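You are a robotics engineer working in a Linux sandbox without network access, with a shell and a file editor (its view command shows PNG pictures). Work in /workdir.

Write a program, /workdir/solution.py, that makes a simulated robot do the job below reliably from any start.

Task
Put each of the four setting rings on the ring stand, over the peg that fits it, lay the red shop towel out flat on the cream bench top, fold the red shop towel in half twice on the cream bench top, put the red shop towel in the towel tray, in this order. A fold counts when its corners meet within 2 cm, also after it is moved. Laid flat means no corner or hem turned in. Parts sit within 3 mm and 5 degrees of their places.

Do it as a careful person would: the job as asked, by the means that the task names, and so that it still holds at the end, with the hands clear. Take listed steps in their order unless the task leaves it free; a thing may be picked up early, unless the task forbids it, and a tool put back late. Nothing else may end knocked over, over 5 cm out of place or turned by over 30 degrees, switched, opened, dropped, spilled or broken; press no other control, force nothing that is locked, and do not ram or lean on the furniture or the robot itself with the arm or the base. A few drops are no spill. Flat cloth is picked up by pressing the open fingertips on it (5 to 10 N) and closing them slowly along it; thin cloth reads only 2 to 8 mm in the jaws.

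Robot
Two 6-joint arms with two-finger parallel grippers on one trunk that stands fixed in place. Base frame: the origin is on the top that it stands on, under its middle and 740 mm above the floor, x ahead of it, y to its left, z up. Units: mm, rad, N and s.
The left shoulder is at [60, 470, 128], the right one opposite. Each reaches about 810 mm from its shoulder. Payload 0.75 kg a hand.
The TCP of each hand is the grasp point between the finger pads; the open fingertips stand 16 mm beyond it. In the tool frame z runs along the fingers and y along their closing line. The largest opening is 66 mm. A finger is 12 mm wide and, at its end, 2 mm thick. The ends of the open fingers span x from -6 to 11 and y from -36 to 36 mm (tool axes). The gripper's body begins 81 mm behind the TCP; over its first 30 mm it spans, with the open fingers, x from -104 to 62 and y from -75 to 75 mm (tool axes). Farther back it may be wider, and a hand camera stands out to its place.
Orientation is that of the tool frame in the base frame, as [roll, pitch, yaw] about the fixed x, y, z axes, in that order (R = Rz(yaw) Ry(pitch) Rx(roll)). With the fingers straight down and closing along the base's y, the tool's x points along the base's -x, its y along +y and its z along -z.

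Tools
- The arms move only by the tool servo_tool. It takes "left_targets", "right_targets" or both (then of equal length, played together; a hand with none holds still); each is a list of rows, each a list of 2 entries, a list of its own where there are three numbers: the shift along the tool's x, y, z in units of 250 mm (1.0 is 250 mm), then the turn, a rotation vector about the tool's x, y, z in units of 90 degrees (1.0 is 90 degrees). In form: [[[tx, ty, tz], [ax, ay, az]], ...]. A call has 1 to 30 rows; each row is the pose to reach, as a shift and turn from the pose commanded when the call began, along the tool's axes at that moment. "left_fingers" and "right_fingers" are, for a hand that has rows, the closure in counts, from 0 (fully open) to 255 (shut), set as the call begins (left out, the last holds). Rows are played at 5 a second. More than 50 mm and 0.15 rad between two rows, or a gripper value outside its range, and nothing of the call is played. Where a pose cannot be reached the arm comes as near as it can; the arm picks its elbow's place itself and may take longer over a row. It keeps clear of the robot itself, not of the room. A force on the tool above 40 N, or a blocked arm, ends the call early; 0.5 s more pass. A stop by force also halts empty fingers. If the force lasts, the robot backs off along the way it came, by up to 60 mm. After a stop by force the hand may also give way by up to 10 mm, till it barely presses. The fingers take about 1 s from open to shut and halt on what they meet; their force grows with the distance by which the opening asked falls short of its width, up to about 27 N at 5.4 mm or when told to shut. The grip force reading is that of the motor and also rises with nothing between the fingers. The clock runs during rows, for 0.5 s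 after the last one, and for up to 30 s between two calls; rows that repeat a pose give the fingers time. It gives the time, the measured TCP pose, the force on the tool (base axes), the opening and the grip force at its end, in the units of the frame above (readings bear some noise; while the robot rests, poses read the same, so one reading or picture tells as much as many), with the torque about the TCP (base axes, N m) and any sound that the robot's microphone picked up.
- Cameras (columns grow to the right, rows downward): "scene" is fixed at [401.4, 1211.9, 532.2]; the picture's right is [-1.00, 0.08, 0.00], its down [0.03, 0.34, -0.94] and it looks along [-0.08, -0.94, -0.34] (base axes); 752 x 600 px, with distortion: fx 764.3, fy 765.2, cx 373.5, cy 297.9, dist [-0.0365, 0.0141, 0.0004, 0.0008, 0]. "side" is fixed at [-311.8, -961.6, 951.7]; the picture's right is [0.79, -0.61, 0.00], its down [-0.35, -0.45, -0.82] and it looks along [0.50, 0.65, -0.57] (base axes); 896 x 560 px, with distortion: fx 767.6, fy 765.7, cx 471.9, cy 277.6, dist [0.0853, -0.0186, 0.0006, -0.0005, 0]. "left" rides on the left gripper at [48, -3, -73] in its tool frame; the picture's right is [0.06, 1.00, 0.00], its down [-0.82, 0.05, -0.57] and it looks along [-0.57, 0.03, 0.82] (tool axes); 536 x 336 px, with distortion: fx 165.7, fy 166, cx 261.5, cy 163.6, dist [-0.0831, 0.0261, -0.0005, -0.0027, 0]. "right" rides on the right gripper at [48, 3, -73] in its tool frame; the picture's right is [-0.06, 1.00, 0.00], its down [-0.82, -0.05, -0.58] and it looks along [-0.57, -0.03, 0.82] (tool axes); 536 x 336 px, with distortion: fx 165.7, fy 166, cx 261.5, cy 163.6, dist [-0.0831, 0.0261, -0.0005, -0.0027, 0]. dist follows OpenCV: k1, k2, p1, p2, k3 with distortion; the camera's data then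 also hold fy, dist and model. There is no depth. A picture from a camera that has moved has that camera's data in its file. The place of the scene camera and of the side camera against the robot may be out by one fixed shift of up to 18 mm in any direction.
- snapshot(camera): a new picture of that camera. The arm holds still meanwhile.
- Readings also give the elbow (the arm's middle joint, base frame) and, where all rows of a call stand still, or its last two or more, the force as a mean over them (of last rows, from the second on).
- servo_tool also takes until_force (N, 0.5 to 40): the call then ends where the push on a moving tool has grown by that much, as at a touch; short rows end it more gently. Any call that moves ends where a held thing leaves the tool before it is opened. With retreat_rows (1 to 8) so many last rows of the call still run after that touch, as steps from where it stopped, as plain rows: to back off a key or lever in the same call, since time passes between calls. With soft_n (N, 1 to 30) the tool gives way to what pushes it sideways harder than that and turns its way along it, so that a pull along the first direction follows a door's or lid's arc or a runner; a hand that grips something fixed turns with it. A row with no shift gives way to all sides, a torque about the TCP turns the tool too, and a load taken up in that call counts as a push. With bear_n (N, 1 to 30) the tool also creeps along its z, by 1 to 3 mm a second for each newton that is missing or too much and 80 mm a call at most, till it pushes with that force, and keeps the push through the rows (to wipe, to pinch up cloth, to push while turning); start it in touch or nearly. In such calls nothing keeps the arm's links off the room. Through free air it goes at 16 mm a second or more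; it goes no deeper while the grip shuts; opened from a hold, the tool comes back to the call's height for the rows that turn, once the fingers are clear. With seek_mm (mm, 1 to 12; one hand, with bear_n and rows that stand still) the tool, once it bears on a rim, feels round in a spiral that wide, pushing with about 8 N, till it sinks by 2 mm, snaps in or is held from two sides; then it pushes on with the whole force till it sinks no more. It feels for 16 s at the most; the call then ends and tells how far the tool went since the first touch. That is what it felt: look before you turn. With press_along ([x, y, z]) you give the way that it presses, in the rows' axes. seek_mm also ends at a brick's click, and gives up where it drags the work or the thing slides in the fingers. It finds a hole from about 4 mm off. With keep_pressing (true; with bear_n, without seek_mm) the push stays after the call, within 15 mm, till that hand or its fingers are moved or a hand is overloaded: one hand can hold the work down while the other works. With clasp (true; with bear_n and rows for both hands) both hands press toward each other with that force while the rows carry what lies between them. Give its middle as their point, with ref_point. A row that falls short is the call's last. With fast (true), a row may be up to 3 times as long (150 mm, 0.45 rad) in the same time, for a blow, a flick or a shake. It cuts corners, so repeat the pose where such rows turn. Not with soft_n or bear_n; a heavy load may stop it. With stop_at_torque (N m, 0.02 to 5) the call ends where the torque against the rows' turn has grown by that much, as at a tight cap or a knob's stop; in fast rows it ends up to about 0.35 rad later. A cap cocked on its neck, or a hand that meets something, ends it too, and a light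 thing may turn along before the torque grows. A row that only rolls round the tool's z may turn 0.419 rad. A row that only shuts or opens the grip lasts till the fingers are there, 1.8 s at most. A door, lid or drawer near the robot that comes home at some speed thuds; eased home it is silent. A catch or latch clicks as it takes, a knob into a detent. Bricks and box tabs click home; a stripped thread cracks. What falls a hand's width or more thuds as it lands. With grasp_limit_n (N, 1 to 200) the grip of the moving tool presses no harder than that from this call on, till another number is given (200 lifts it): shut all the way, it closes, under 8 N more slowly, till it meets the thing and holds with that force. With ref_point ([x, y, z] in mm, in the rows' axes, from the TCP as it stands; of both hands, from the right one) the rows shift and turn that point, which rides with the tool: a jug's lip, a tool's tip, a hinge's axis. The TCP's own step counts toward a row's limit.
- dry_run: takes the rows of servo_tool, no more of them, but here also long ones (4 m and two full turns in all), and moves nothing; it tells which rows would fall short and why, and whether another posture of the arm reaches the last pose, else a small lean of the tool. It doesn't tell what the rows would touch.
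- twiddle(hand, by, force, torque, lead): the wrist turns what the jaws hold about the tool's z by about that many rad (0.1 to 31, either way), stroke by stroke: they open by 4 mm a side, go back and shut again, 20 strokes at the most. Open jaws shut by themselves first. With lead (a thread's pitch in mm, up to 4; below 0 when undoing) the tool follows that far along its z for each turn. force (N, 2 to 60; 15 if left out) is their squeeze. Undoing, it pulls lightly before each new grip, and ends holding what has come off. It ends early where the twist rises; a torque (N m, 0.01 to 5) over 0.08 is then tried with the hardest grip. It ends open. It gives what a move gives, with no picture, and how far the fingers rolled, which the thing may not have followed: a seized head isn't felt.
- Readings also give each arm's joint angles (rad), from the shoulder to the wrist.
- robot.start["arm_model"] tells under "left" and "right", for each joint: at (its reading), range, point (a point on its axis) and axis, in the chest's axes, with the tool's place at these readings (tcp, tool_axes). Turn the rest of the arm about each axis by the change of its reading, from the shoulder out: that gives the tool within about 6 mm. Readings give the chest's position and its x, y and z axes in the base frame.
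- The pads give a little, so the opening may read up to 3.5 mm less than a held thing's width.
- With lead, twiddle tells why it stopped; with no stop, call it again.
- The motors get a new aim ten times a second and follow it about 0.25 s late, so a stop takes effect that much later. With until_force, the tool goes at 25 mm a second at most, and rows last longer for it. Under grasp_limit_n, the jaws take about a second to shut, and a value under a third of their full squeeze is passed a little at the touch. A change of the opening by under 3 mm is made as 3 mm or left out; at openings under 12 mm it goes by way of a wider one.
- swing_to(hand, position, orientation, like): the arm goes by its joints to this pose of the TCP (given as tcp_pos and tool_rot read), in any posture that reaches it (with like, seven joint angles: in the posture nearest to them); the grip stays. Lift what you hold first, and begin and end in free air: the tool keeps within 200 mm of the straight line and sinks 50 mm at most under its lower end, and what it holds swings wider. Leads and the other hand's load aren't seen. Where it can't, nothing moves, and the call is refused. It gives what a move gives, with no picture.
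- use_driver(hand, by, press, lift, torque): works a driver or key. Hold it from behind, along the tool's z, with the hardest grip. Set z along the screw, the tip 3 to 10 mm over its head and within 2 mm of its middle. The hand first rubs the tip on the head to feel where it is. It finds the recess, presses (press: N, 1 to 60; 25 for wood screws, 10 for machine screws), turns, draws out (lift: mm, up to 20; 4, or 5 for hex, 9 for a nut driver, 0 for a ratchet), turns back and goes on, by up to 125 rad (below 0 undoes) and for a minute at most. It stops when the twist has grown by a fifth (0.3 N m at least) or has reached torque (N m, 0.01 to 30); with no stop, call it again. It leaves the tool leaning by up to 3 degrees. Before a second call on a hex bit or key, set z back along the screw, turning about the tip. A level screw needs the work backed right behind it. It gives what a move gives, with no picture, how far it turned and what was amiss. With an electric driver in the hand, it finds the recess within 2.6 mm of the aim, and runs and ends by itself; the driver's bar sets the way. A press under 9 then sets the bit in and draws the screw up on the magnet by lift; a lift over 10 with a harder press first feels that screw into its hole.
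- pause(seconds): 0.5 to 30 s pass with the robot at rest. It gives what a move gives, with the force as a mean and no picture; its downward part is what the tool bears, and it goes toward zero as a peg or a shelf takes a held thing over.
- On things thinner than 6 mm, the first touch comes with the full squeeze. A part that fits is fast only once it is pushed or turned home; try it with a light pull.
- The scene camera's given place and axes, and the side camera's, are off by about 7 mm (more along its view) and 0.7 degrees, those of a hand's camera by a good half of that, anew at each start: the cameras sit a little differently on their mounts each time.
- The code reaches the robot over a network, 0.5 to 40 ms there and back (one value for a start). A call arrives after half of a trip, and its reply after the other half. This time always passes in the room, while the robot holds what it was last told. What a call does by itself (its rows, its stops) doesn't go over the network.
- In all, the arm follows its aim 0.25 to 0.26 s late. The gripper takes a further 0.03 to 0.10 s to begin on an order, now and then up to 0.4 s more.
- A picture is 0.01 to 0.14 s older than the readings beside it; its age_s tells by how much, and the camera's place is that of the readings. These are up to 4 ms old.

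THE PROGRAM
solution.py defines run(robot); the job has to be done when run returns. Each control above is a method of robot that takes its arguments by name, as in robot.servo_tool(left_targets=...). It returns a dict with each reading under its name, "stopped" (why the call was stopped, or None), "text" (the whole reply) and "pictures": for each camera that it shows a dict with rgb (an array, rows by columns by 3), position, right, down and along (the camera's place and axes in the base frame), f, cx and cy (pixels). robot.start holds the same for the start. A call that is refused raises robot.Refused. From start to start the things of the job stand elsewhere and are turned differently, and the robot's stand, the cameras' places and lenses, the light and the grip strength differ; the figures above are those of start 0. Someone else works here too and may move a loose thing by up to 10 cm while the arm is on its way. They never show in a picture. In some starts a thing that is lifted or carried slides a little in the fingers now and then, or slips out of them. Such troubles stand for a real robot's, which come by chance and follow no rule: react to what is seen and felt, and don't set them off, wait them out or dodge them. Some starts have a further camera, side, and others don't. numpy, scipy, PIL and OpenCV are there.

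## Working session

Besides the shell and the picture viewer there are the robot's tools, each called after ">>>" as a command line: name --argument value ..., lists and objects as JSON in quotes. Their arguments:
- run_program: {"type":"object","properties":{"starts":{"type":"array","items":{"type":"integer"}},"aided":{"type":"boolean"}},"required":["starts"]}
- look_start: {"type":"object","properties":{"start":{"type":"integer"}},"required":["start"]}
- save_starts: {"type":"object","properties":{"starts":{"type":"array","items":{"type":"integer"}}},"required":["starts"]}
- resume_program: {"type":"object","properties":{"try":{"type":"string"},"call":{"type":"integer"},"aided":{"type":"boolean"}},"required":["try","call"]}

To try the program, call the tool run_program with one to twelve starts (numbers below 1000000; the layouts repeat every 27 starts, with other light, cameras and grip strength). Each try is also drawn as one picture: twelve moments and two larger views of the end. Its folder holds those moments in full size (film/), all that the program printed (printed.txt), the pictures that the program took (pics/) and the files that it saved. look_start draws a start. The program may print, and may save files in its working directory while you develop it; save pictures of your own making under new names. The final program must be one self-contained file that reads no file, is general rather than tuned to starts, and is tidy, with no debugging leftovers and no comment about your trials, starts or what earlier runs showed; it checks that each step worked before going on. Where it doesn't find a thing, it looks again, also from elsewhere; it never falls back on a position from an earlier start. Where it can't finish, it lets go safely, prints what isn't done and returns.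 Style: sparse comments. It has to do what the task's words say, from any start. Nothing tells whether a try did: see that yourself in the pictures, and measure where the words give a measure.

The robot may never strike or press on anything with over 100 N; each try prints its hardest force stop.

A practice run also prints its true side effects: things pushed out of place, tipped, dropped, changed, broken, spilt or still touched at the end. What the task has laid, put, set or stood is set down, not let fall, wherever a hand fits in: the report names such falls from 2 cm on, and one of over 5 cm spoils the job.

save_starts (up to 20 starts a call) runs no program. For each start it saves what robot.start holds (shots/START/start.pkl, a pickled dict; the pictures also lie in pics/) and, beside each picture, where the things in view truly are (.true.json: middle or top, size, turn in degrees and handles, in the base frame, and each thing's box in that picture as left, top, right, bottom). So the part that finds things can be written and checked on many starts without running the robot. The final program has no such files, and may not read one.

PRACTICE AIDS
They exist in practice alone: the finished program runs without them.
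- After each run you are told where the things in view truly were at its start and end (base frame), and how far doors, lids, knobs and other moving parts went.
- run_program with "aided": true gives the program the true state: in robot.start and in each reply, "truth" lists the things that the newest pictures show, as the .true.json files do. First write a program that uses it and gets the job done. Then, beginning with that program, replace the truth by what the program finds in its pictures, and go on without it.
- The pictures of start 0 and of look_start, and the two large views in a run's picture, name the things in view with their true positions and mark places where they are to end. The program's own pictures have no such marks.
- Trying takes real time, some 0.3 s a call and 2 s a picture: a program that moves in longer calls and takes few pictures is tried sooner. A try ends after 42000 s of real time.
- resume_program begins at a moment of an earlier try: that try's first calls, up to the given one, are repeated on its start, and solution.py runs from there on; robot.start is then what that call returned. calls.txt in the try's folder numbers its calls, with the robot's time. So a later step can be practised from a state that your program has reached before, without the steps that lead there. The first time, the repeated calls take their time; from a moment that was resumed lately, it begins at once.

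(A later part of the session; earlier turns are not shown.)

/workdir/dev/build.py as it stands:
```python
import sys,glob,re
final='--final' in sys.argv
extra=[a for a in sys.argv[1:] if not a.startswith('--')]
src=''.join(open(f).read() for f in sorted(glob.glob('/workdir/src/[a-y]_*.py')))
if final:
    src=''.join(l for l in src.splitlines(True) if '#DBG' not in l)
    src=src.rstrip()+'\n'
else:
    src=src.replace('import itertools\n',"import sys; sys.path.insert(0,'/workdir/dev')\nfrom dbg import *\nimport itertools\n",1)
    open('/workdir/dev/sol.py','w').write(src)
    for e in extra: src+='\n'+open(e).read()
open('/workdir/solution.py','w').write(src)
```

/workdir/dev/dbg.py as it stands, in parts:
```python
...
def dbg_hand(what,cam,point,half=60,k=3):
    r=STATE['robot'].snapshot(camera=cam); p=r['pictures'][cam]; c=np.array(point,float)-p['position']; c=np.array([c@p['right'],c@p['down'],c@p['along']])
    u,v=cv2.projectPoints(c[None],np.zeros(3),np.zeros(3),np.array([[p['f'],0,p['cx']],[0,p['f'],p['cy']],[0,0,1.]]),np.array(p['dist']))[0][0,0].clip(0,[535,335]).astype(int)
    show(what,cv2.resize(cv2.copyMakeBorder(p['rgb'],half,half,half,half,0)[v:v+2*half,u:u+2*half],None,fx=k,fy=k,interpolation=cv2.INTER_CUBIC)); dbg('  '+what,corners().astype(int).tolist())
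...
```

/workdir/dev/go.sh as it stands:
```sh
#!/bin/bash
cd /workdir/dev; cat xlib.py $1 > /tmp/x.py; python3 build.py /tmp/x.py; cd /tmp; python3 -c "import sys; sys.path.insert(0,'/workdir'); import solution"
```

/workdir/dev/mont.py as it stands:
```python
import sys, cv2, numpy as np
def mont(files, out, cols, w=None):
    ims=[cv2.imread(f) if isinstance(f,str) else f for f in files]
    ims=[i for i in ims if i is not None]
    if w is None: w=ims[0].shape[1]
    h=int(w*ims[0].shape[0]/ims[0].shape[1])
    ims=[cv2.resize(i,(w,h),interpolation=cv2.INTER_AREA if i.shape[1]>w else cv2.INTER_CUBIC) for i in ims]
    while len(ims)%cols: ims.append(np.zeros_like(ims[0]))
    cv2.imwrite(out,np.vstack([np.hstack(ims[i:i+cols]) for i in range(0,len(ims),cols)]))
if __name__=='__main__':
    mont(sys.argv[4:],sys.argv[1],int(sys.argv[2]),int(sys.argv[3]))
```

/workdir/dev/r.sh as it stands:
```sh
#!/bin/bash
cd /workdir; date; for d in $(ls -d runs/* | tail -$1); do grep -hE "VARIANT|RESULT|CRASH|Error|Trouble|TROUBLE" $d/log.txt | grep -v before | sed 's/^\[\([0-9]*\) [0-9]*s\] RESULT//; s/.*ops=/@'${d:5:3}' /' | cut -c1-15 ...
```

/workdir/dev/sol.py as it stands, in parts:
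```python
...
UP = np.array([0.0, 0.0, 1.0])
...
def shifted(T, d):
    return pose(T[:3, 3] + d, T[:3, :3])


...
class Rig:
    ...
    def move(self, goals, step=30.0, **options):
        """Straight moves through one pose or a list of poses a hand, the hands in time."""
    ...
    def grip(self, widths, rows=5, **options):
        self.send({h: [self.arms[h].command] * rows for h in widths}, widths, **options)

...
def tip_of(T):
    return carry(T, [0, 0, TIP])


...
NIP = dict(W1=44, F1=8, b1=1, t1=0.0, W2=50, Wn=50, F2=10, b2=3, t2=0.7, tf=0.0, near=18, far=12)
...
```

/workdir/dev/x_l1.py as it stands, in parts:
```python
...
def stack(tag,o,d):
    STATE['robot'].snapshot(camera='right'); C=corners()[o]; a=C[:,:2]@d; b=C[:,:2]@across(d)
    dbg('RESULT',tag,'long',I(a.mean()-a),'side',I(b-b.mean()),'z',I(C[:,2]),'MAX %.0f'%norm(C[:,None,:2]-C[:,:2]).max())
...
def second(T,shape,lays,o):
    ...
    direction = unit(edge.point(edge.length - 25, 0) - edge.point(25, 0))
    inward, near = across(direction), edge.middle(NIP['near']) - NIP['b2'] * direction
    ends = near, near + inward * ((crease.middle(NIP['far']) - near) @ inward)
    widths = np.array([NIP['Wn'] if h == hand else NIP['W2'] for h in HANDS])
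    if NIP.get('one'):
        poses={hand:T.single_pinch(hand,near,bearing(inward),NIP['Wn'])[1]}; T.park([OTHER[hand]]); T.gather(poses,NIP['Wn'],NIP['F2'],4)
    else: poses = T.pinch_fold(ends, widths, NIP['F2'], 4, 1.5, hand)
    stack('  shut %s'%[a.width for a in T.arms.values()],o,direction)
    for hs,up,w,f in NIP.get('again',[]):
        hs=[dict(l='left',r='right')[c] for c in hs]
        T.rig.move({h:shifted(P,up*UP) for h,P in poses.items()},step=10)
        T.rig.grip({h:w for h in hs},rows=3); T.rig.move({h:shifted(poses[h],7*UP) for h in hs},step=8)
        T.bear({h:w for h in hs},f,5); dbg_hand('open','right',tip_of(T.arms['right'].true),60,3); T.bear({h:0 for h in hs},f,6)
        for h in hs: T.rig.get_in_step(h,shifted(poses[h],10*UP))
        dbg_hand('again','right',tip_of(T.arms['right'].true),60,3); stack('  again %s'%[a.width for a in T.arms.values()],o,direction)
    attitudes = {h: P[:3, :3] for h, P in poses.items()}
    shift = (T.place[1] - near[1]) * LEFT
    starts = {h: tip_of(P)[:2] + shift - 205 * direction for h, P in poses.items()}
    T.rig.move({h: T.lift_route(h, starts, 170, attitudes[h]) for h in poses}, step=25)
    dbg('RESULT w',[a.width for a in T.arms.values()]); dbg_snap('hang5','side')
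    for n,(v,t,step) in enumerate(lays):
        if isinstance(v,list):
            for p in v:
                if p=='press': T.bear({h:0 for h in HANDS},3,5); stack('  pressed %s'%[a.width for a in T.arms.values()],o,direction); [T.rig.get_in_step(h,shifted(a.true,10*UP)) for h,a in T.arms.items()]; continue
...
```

>>> resume_program --try "079_start40" --call 276 --aided true

```text
start 40: the program ran to its end; ended at 459 s after 39 calls; force stops 0; side effects: none; picture: runs/110_start40/film.png
truly, at the start (base frame, mm): ring stand middle [579.0, 304.0, 21.0], turned -146.0 degrees; tiny setting ring middle [404.0, -546.0, 8.0], turned -106.0 degrees; small setting ring middle [540.0, -369.0, 8.0], turned -37.0 degrees; middle setting ring middle [526.0, -223.0, 8.0], turned -151.0 degrees; large setting ring middle [652.0, -296.0, 8.0], turned -109.0 degrees; red shop towel middle [265.0, 337.0, 17.0], its own corners [[238.0, 333.0, 1.0], [201.0, 272.0, 7.0], [188.0, 291.0, 29.0], [381.0, 425.0, 1.0]], 24% lying open; cream bench top top [335.0, 30.0, 0.0], turned -90.0 degrees; towel tray top [320.0, -320.0, 4.0], turned -90.0 degrees; towel tray middle [320.0, -320.0, 15.0], turned -90.0 degrees
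truly, at the end (base frame, mm): ring stand middle [579.0, 304.0, 21.0], turned -146.0 degrees; tiny setting ring middle [404.0, -546.0, 8.0], turned -106.0 degrees; small setting ring middle [540.0, -369.0, 8.0], turned -37.0 degrees; middle setting ring middle [526.0, -223.0, 8.0], turned -151.0 degrees; large setting ring middle [652.0, -296.0, 8.0], turned -109.0 degrees; red shop towel middle [294.0, 85.0, 4.0], its own corners [[214.0, 156.0, 6.0], [228.0, 158.0, 1.0], [227.0, 167.0, 3.0], [227.0, 171.0, 7.0]], 28% lying open; cream bench top top [335.0, 30.0, 0.0], turned -90.0 degrees; towel tray top [320.0, -320.0, 4.0], turned -90.0 degrees; towel tray middle [320.0, -320.0, 15.0], turned -90.0 degrees
```

>>> resume_program --try "079_start40" --call 276 --aided true

```text
start 40: the program ran to its end; ended at 459 s after 38 calls; force stops 0; side effects: none; picture: runs/111_start40/film.png
truly, at the start (base frame, mm): ring stand middle [579.0, 304.0, 21.0], turned -146.0 degrees; tiny setting ring middle [404.0, -546.0, 8.0], turned -106.0 degrees; small setting ring middle [540.0, -369.0, 8.0], turned -37.0 degrees; middle setting ring middle [526.0, -223.0, 8.0], turned -151.0 degrees; large setting ring middle [652.0, -296.0, 8.0], turned -109.0 degrees; red shop towel middle [265.0, 337.0, 17.0], its own corners [[238.0, 333.0, 1.0], [201.0, 272.0, 7.0], [188.0, 291.0, 29.0], [381.0, 425.0, 1.0]], 24% lying open; cream bench top top [335.0, 30.0, 0.0], turned -90.0 degrees; towel tray top [320.0, -320.0, 4.0], turned -90.0 degrees; towel tray middle [320.0, -320.0, 15.0], turned -90.0 degrees
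truly, at the end (base frame, mm): ring stand middle [579.0, 304.0, 21.0], turned -146.0 degrees; tiny setting ring middle [404.0, -546.0, 8.0], turned -106.0 degrees; small setting ring middle [540.0, -369.0, 8.0], turned -37.0 degrees; middle setting ring middle [526.0, -223.0, 8.0], turned -151.0 degrees; large setting ring middle [652.0, -296.0, 8.0], turned -109.0 degrees; red shop towel middle [298.0, 100.0, 6.0], its own corners [[203.0, 162.0, 1.0], [242.0, 178.0, 1.0], [246.0, 186.0, 2.0], [232.0, 188.0, 4.0]], 29% lying open; cream bench top top [335.0, 30.0, 0.0], turned -90.0 degrees; towel tray top [320.0, -320.0, 4.0], turned -90.0 degrees; towel tray middle [320.0, -320.0, 15.0], turned -90.0 degrees
```

```bash
cd /workdir && dev/r.sh 3 | grep -v "at (180\|at (205\|at (110"; python3 dev/mont.py /tmp/m.png 5 300 $(for d in $(ls -d runs/* | tail -3); do echo $d/*open.png $d/*again.png $d/*hang5.png $d/*down.png $(ls $d/*shape.png | tail -1); done)
```

```text
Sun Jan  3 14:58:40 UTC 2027
@109 [dict(b2=4,Wn=46,W2=48,F2=7,near=26,far=10,dz=18,again=[('r',22,36,4)]),(2,([(0,150,1.0),(110,100,1.0),(180,45,.9),(205,14,.5)],(0.85,0),30))]
   shut [3.3, 2.7] long [-129,-144,136,136] side [-9,0,5,3] z [1,1,1,3] MAX 280
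   again [3.3, 3.3] long [-118,-126,121,122] side [-8,-4,7,5] z [2,1,1,3] MAX 248
 w [3.3, 3.3]
   at (0, 150, 1.0) long [-18,-9,11,15] side [11,-2,-3,-7] z [18,14,31,34] MAX 38
 F2 released long [-6,5,-1,2] side [5,2,-3,-4] z [1,3,5,7] MAX 11
@110 [dict(b2=4,Wn=46,W2=48,F2=7,near=26,far=10,again=[('lr',8,50,6)]),(2,([(0,150,1.0),(110,100,1.0),(180,45,.9),(205,14,.5)],(0.85,0),30))]
   shut [3.3, 3.3] long [-139,-143,141,142] side [-4,1,2,0] z [1,1,1,3] MAX 285
   again [3.3, 3.6] long [-117,-119,125,110] side [-1,0,5,-5] z [2,1,2,3] MAX 244
 w [3.3, 3.6]
   at (0, 150, 1.0) long [-12,-7,3,16] side [15,-2,2,-16] z [14,12,12,35] MAX 41
 F2 released long [-5,4,8,-7] side [4,3,3,-10] z [1,3,7,6] MAX 20
@111 [dict(b2=4,Wn=46,W2=48,F2=7,near=26,far=10,dz=8,again=[('r',12,24,4)]),(2,([(0,150,1.0),(110,100,1.0),(180,45,.9),(205,14,.5)],(0.85,0),30))]
   shut [3.3, 2.7] long [-137,-143,139,141] side [-2,2,2,-1] z [1,1,1,3] MAX 283
   again [3.3, 3.6] long [-134,-138,144,127] side [0,4,6,-10] z [1,1,2,1] MAX 282
 w [3.3, 3.6]
   at (0, 150, 1.0) long [-12,-10,9,12] side [14,8,2,-24] z [1,1,7,34] MAX 45
 F2 released long [-1,7,9,-16] side [11,15,1,-28] z [1,2,4,1] MAX 49
```

View /tmp/m.png

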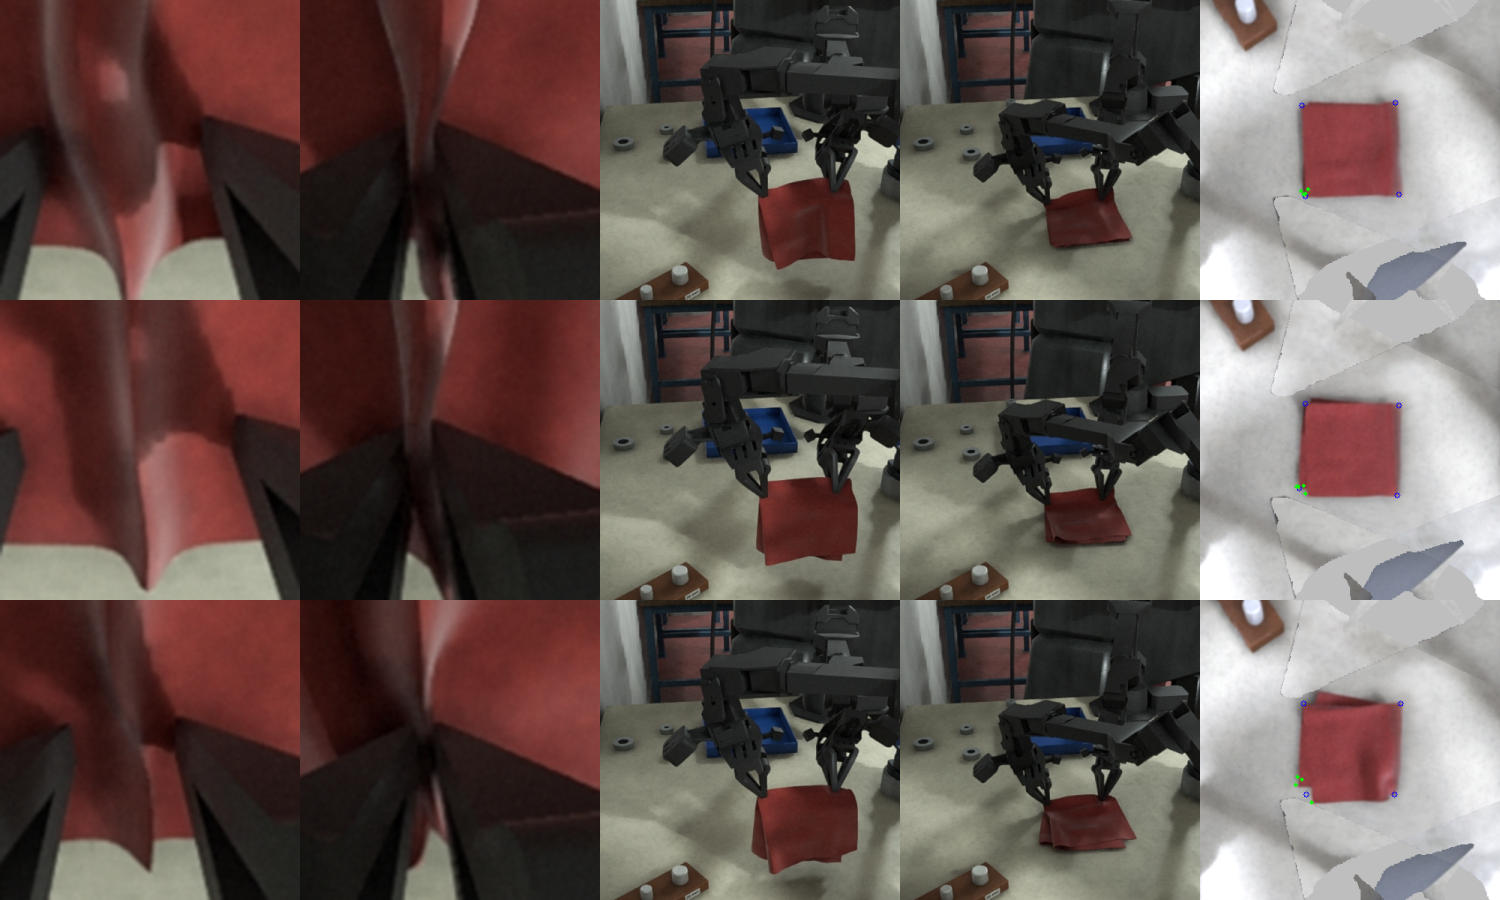

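```bash
cd /workdir && python3 - <<'E'
import sys; sys.path.insert(0,'dev'); from ed import *
cut('dev/x_l1.py',"    for hs,up,w,f in","    attitudes = {h: P[:3, :3]","""    for hs,up,w,z in NIP.get('again',[]):
        hs=[dict(l='left',r='right')[c] for c in hs]
        if up: T.rig.move({h:shifted(P,up*UP) for h,P in poses.items()},step=10)
        T.rig.grip({h:w for h in hs},rows=3); T.rig.move({h:shifted(poses[h],z*UP) for h in hs},step=8)
        dbg_hand('open','right',tip_of(T.arms['right'].true),60,3); T.rig.grip({h:0 for h in hs})
        stack('  again %s z%.1f'%([a.width for a in T.arms.values()],tip_of(T.arms[hs[0]].true)[2]),o,direction)
""")
E
dev/go.sh x_l1.py; P="(2,([(0,145,1.0),(110,95,1.0),(180,45,.9),(205,14,.5)],(0.85,0),30))"; cat > /tmp/queue.txt <<E
ck='079_start40/ck_276',o=[1,2,3,0],ops=[dict(b2=4,Wn=46,W2=48,F2=6,near=26,far=10,dz=20,again=[('r',28,42,8)]),$P]
ck='079_start40/ck_276',o=[1,2,3,0],ops=[dict(b2=2,Wn=46,W2=48,F2=6,near=20,far=10,dz=20,again=[('r',28,42,8)]),$P]
ck='079_start40/ck_276',o=[1,2,3,0],ops=[dict(b2=4,Wn=46,W2=48,F2=6,near=22,far=10,dz=12,again=[('r',20,42,8)]),$P]
ck='079_start40/ck_276',o=[1,2,3,0],ops=[dict(b2=4,Wn=46,W2=48,F2=6,near=22,far=10,dz=30,again=[('r',40,46,10)]),$P]
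E
```

```text
(no output)
```

>>> resume_program --try "079_start40" --call 276 --aided true

```text
start 40: the program ran to its end; ended at 451 s after 35 calls; force stops 0; side effects: none; picture: runs/112_start40/film.png
truly, at the start (base frame, mm): ring stand middle [579.0, 304.0, 21.0], turned -146.0 degrees; tiny setting ring middle [404.0, -546.0, 8.0], turned -106.0 degrees; small setting ring middle [540.0, -369.0, 8.0], turned -37.0 degrees; middle setting ring middle [526.0, -223.0, 8.0], turned -151.0 degrees; large setting ring middle [652.0, -296.0, 8.0], turned -109.0 degrees; red shop towel middle [265.0, 337.0, 17.0], its own corners [[238.0, 333.0, 1.0], [201.0, 272.0, 7.0], [188.0, 291.0, 29.0], [381.0, 425.0, 1.0]], 24% lying open; cream bench top top [335.0, 30.0, 0.0], turned -90.0 degrees; towel tray top [320.0, -320.0, 4.0], turned -90.0 degrees; towel tray middle [320.0, -320.0, 15.0], turned -90.0 degrees
truly, at the end (base frame, mm): ring stand middle [579.0, 304.0, 21.0], turned -146.0 degrees; tiny setting ring middle [404.0, -546.0, 8.0], turned -106.0 degrees; small setting ring middle [540.0, -369.0, 8.0], turned -37.0 degrees; middle setting ring middle [526.0, -223.0, 8.0], turned -151.0 degrees; large setting ring middle [652.0, -296.0, 8.0], turned -109.0 degrees; red shop towel middle [295.0, 85.0, 4.0], its own corners [[217.0, 160.0, 6.0], [225.0, 154.0, 1.0], [228.0, 166.0, 3.0], [226.0, 165.0, 5.0]], 27% lying open; cream bench top top [335.0, 30.0, 0.0], turned -90.0 degrees; towel tray top [320.0, -320.0, 4.0], turned -90.0 degrees; towel tray middle [320.0, -320.0, 15.0], turned -90.0 degrees
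```

>>> resume_program --try "079_start40" --call 276 --aided true

```text
start 40: the program ran to its end; ended at 448 s after 35 calls; force stops 0; side effects: none; picture: runs/113_start40/film.png
truly, at the start (base frame, mm): ring stand middle [579.0, 304.0, 21.0], turned -146.0 degrees; tiny setting ring middle [404.0, -546.0, 8.0], turned -106.0 degrees; small setting ring middle [540.0, -369.0, 8.0], turned -37.0 degrees; middle setting ring middle [526.0, -223.0, 8.0], turned -151.0 degrees; large setting ring middle [652.0, -296.0, 8.0], turned -109.0 degrees; red shop towel middle [265.0, 337.0, 17.0], its own corners [[238.0, 333.0, 1.0], [201.0, 272.0, 7.0], [188.0, 291.0, 29.0], [381.0, 425.0, 1.0]], 24% lying open; cream bench top top [335.0, 30.0, 0.0], turned -90.0 degrees; towel tray top [320.0, -320.0, 4.0], turned -90.0 degrees; towel tray middle [320.0, -320.0, 15.0], turned -90.0 degrees
truly, at the end (base frame, mm): ring stand middle [579.0, 304.0, 21.0], turned -146.0 degrees; tiny setting ring middle [404.0, -546.0, 8.0], turned -106.0 degrees; small setting ring middle [540.0, -369.0, 8.0], turned -37.0 degrees; middle setting ring middle [526.0, -223.0, 8.0], turned -151.0 degrees; large setting ring middle [652.0, -296.0, 8.0], turned -109.0 degrees; red shop towel middle [293.0, 87.0, 5.0], its own corners [[212.0, 161.0, 6.0], [225.0, 155.0, 1.0], [222.0, 166.0, 3.0], [220.0, 164.0, 6.0]], 26% lying open; cream bench top top [335.0, 30.0, 0.0], turned -90.0 degrees; towel tray top [320.0, -320.0, 4.0], turned -90.0 degrees; towel tray middle [320.0, -320.0, 15.0], turned -90.0 degrees
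```

>>> resume_program --try "079_start40" --call 276 --aided true

```text
start 40: the program ran to its end; ended at 448 s after 35 calls; force stops 0; side effects: none; picture: runs/114_start40/film.png
truly, at the start (base frame, mm): ring stand middle [579.0, 304.0, 21.0], turned -146.0 degrees; tiny setting ring middle [404.0, -546.0, 8.0], turned -106.0 degrees; small setting ring middle [540.0, -369.0, 8.0], turned -37.0 degrees; middle setting ring middle [526.0, -223.0, 8.0], turned -151.0 degrees; large setting ring middle [652.0, -296.0, 8.0], turned -109.0 degrees; red shop towel middle [265.0, 337.0, 17.0], its own corners [[238.0, 333.0, 1.0], [201.0, 272.0, 7.0], [188.0, 291.0, 29.0], [381.0, 425.0, 1.0]], 24% lying open; cream bench top top [335.0, 30.0, 0.0], turned -90.0 degrees; towel tray top [320.0, -320.0, 4.0], turned -90.0 degrees; towel tray middle [320.0, -320.0, 15.0], turned -90.0 degrees
truly, at the end (base frame, mm): ring stand middle [579.0, 304.0, 21.0], turned -146.0 degrees; tiny setting ring middle [404.0, -546.0, 8.0], turned -106.0 degrees; small setting ring middle [540.0, -369.0, 8.0], turned -37.0 degrees; middle setting ring middle [526.0, -223.0, 8.0], turned -151.0 degrees; large setting ring middle [652.0, -296.0, 8.0], turned -109.0 degrees; red shop towel middle [291.0, 90.0, 6.0], its own corners [[209.0, 162.0, 7.0], [223.0, 156.0, 1.0], [221.0, 166.0, 3.0], [217.0, 167.0, 5.0]], 27% lying open; cream bench top top [335.0, 30.0, 0.0], turned -90.0 degrees; towel tray top [320.0, -320.0, 4.0], turned -90.0 degrees; towel tray middle [320.0, -320.0, 15.0], turned -90.0 degrees
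```

>>> resume_program --try "079_start40" --call 276 --aided true

```text
start 40: the program ran to its end; ended at 453 s after 35 calls; force stops 0; side effects: none; picture: runs/115_start40/film.png
truly, at the start (base frame, mm): ring stand middle [579.0, 304.0, 21.0], turned -146.0 degrees; tiny setting ring middle [404.0, -546.0, 8.0], turned -106.0 degrees; small setting ring middle [540.0, -369.0, 8.0], turned -37.0 degrees; middle setting ring middle [526.0, -223.0, 8.0], turned -151.0 degrees; large setting ring middle [652.0, -296.0, 8.0], turned -109.0 degrees; red shop towel middle [265.0, 337.0, 17.0], its own corners [[238.0, 333.0, 1.0], [201.0, 272.0, 7.0], [188.0, 291.0, 29.0], [381.0, 425.0, 1.0]], 24% lying open; cream bench top top [335.0, 30.0, 0.0], turned -90.0 degrees; towel tray top [320.0, -320.0, 4.0], turned -90.0 degrees; towel tray middle [320.0, -320.0, 15.0], turned -90.0 degrees
truly, at the end (base frame, mm): ring stand middle [579.0, 304.0, 21.0], turned -146.0 degrees; tiny setting ring middle [404.0, -546.0, 8.0], turned -106.0 degrees; small setting ring middle [540.0, -369.0, 8.0], turned -37.0 degrees; middle setting ring middle [526.0, -223.0, 8.0], turned -151.0 degrees; large setting ring middle [652.0, -296.0, 8.0], turned -109.0 degrees; red shop towel middle [296.0, 83.0, 5.0], its own corners [[219.0, 162.0, 4.0], [216.0, 137.0, 2.0], [231.0, 165.0, 1.0], [233.0, 169.0, 4.0]], 27% lying open; cream bench top top [335.0, 30.0, 0.0], turned -90.0 degrees; towel tray top [320.0, -320.0, 4.0], turned -90.0 degrees; towel tray middle [320.0, -320.0, 15.0], turned -90.0 degrees
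```

```bash
cd /workdir && dev/r.sh 4 | grep -v "at (180\|at (205\|at (110\|^ w"; python3 dev/mont.py /tmp/m.png 6 250 $(for d in $(ls -d runs/* | tail -4); do echo $d/*open.png $d/*hang5.png $(ls $d/*shape.png | tail -1); done)
```

```text
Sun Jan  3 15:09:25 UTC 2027
@112 [dict(b2=4,Wn=46,W2=48,F2=6,near=26,far=10,dz=20,again=[('r',28,42,8)]),(2,([(0,145,1.0),(110,95,1.0),(180,45,.9),(205,14,.5)],(0.85,0),30))]
   shut [3.3, 2.7] long [-140,-143,141,142] side [-4,0,3,1] z [1,1,1,3] MAX 285
   again [3.3, 6.9] z4.9 long [-115,-126,120,121] side [-7,-3,6,4] z [2,1,1,3] MAX 248
   at (0, 145, 1.0) long [-10,-6,4,11] side [3,0,2,-6] z [29,18,25,34] MAX 22
 F2 released long [-7,5,4,-1] side [1,4,2,-7] z [1,3,5,6] MAX 13
@113 [dict(b2=2,Wn=46,W2=48,F2=6,near=20,far=10,dz=20,again=[('r',28,42,8)]),(2,([(0,145,1.0),(110,95,1.0),(180,45,.9),(205,14,.5)],(0.85,0),30))]
   shut [3.6, 3.3] long [-139,-142,140,140] side [-3,2,2,0] z [1,1,1,3] MAX 282
   again [3.6, 7.8] z4.9 long [-118,-125,121,122] side [-6,-2,5,3] z [1,1,1,3] MAX 248
   at (0, 145, 1.0) long [-8,-2,3,8] side [6,1,1,-8] z [21,15,20,27] MAX 22
 F2 released long [-7,4,2,0] side [5,2,0,-8] z [1,3,6,6] MAX 14
@114 [dict(b2=4,Wn=46,W2=48,F2=6,near=22,far=10,dz=12,again=[('r',20,42,8)]),(2,([(0,145,1.0),(110,95,1.0),(180,45,.9),(205,14,.5)],(0.85,0),30))]
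   shut [3.3, 2.7] long [-140,-142,140,141] side [-5,0,4,2] z [1,1,1,3] MAX 283
   again [3.3, 3.6] z9.9 long [-122,-125,123,123] side [-9,-6,9,6] z [2,1,1,3] MAX 248
   at (0, 145, 1.0) long [-14,-8,5,17] side [13,-1,-1,-10] z [9,4,13,25] MAX 39
 F2 released long [-7,3,4,-1] side [5,4,0,-9] z [1,3,5,7] MAX 15
@115 [dict(b2=4,Wn=46,W2=48,F2=6,near=22,far=10,dz=30,again=[('r',40,46,10)]),(2,([(0,145,1.0),(110,95,1.0),(180,45,.9),(205,14,.5)],(0.85,0),30))]
   shut [3.3, 3.0] long [-139,-141,140,141] side [-6,-1,5,2] z [1,1,1,3] MAX 282
   again [3.3, 3.6] z7.8 long [-112,-125,118,119] side [-10,-1,7,4] z [1,1,1,3] MAX 244
   at (0, 145, 1.0) long [1,-6,0,4] side [-8,4,10,-6] z [28,8,10,22] MAX 18
 F2 released long [-21,7,11,4] side [-9,6,8,-6] z [2,1,4,4] MAX 36
```

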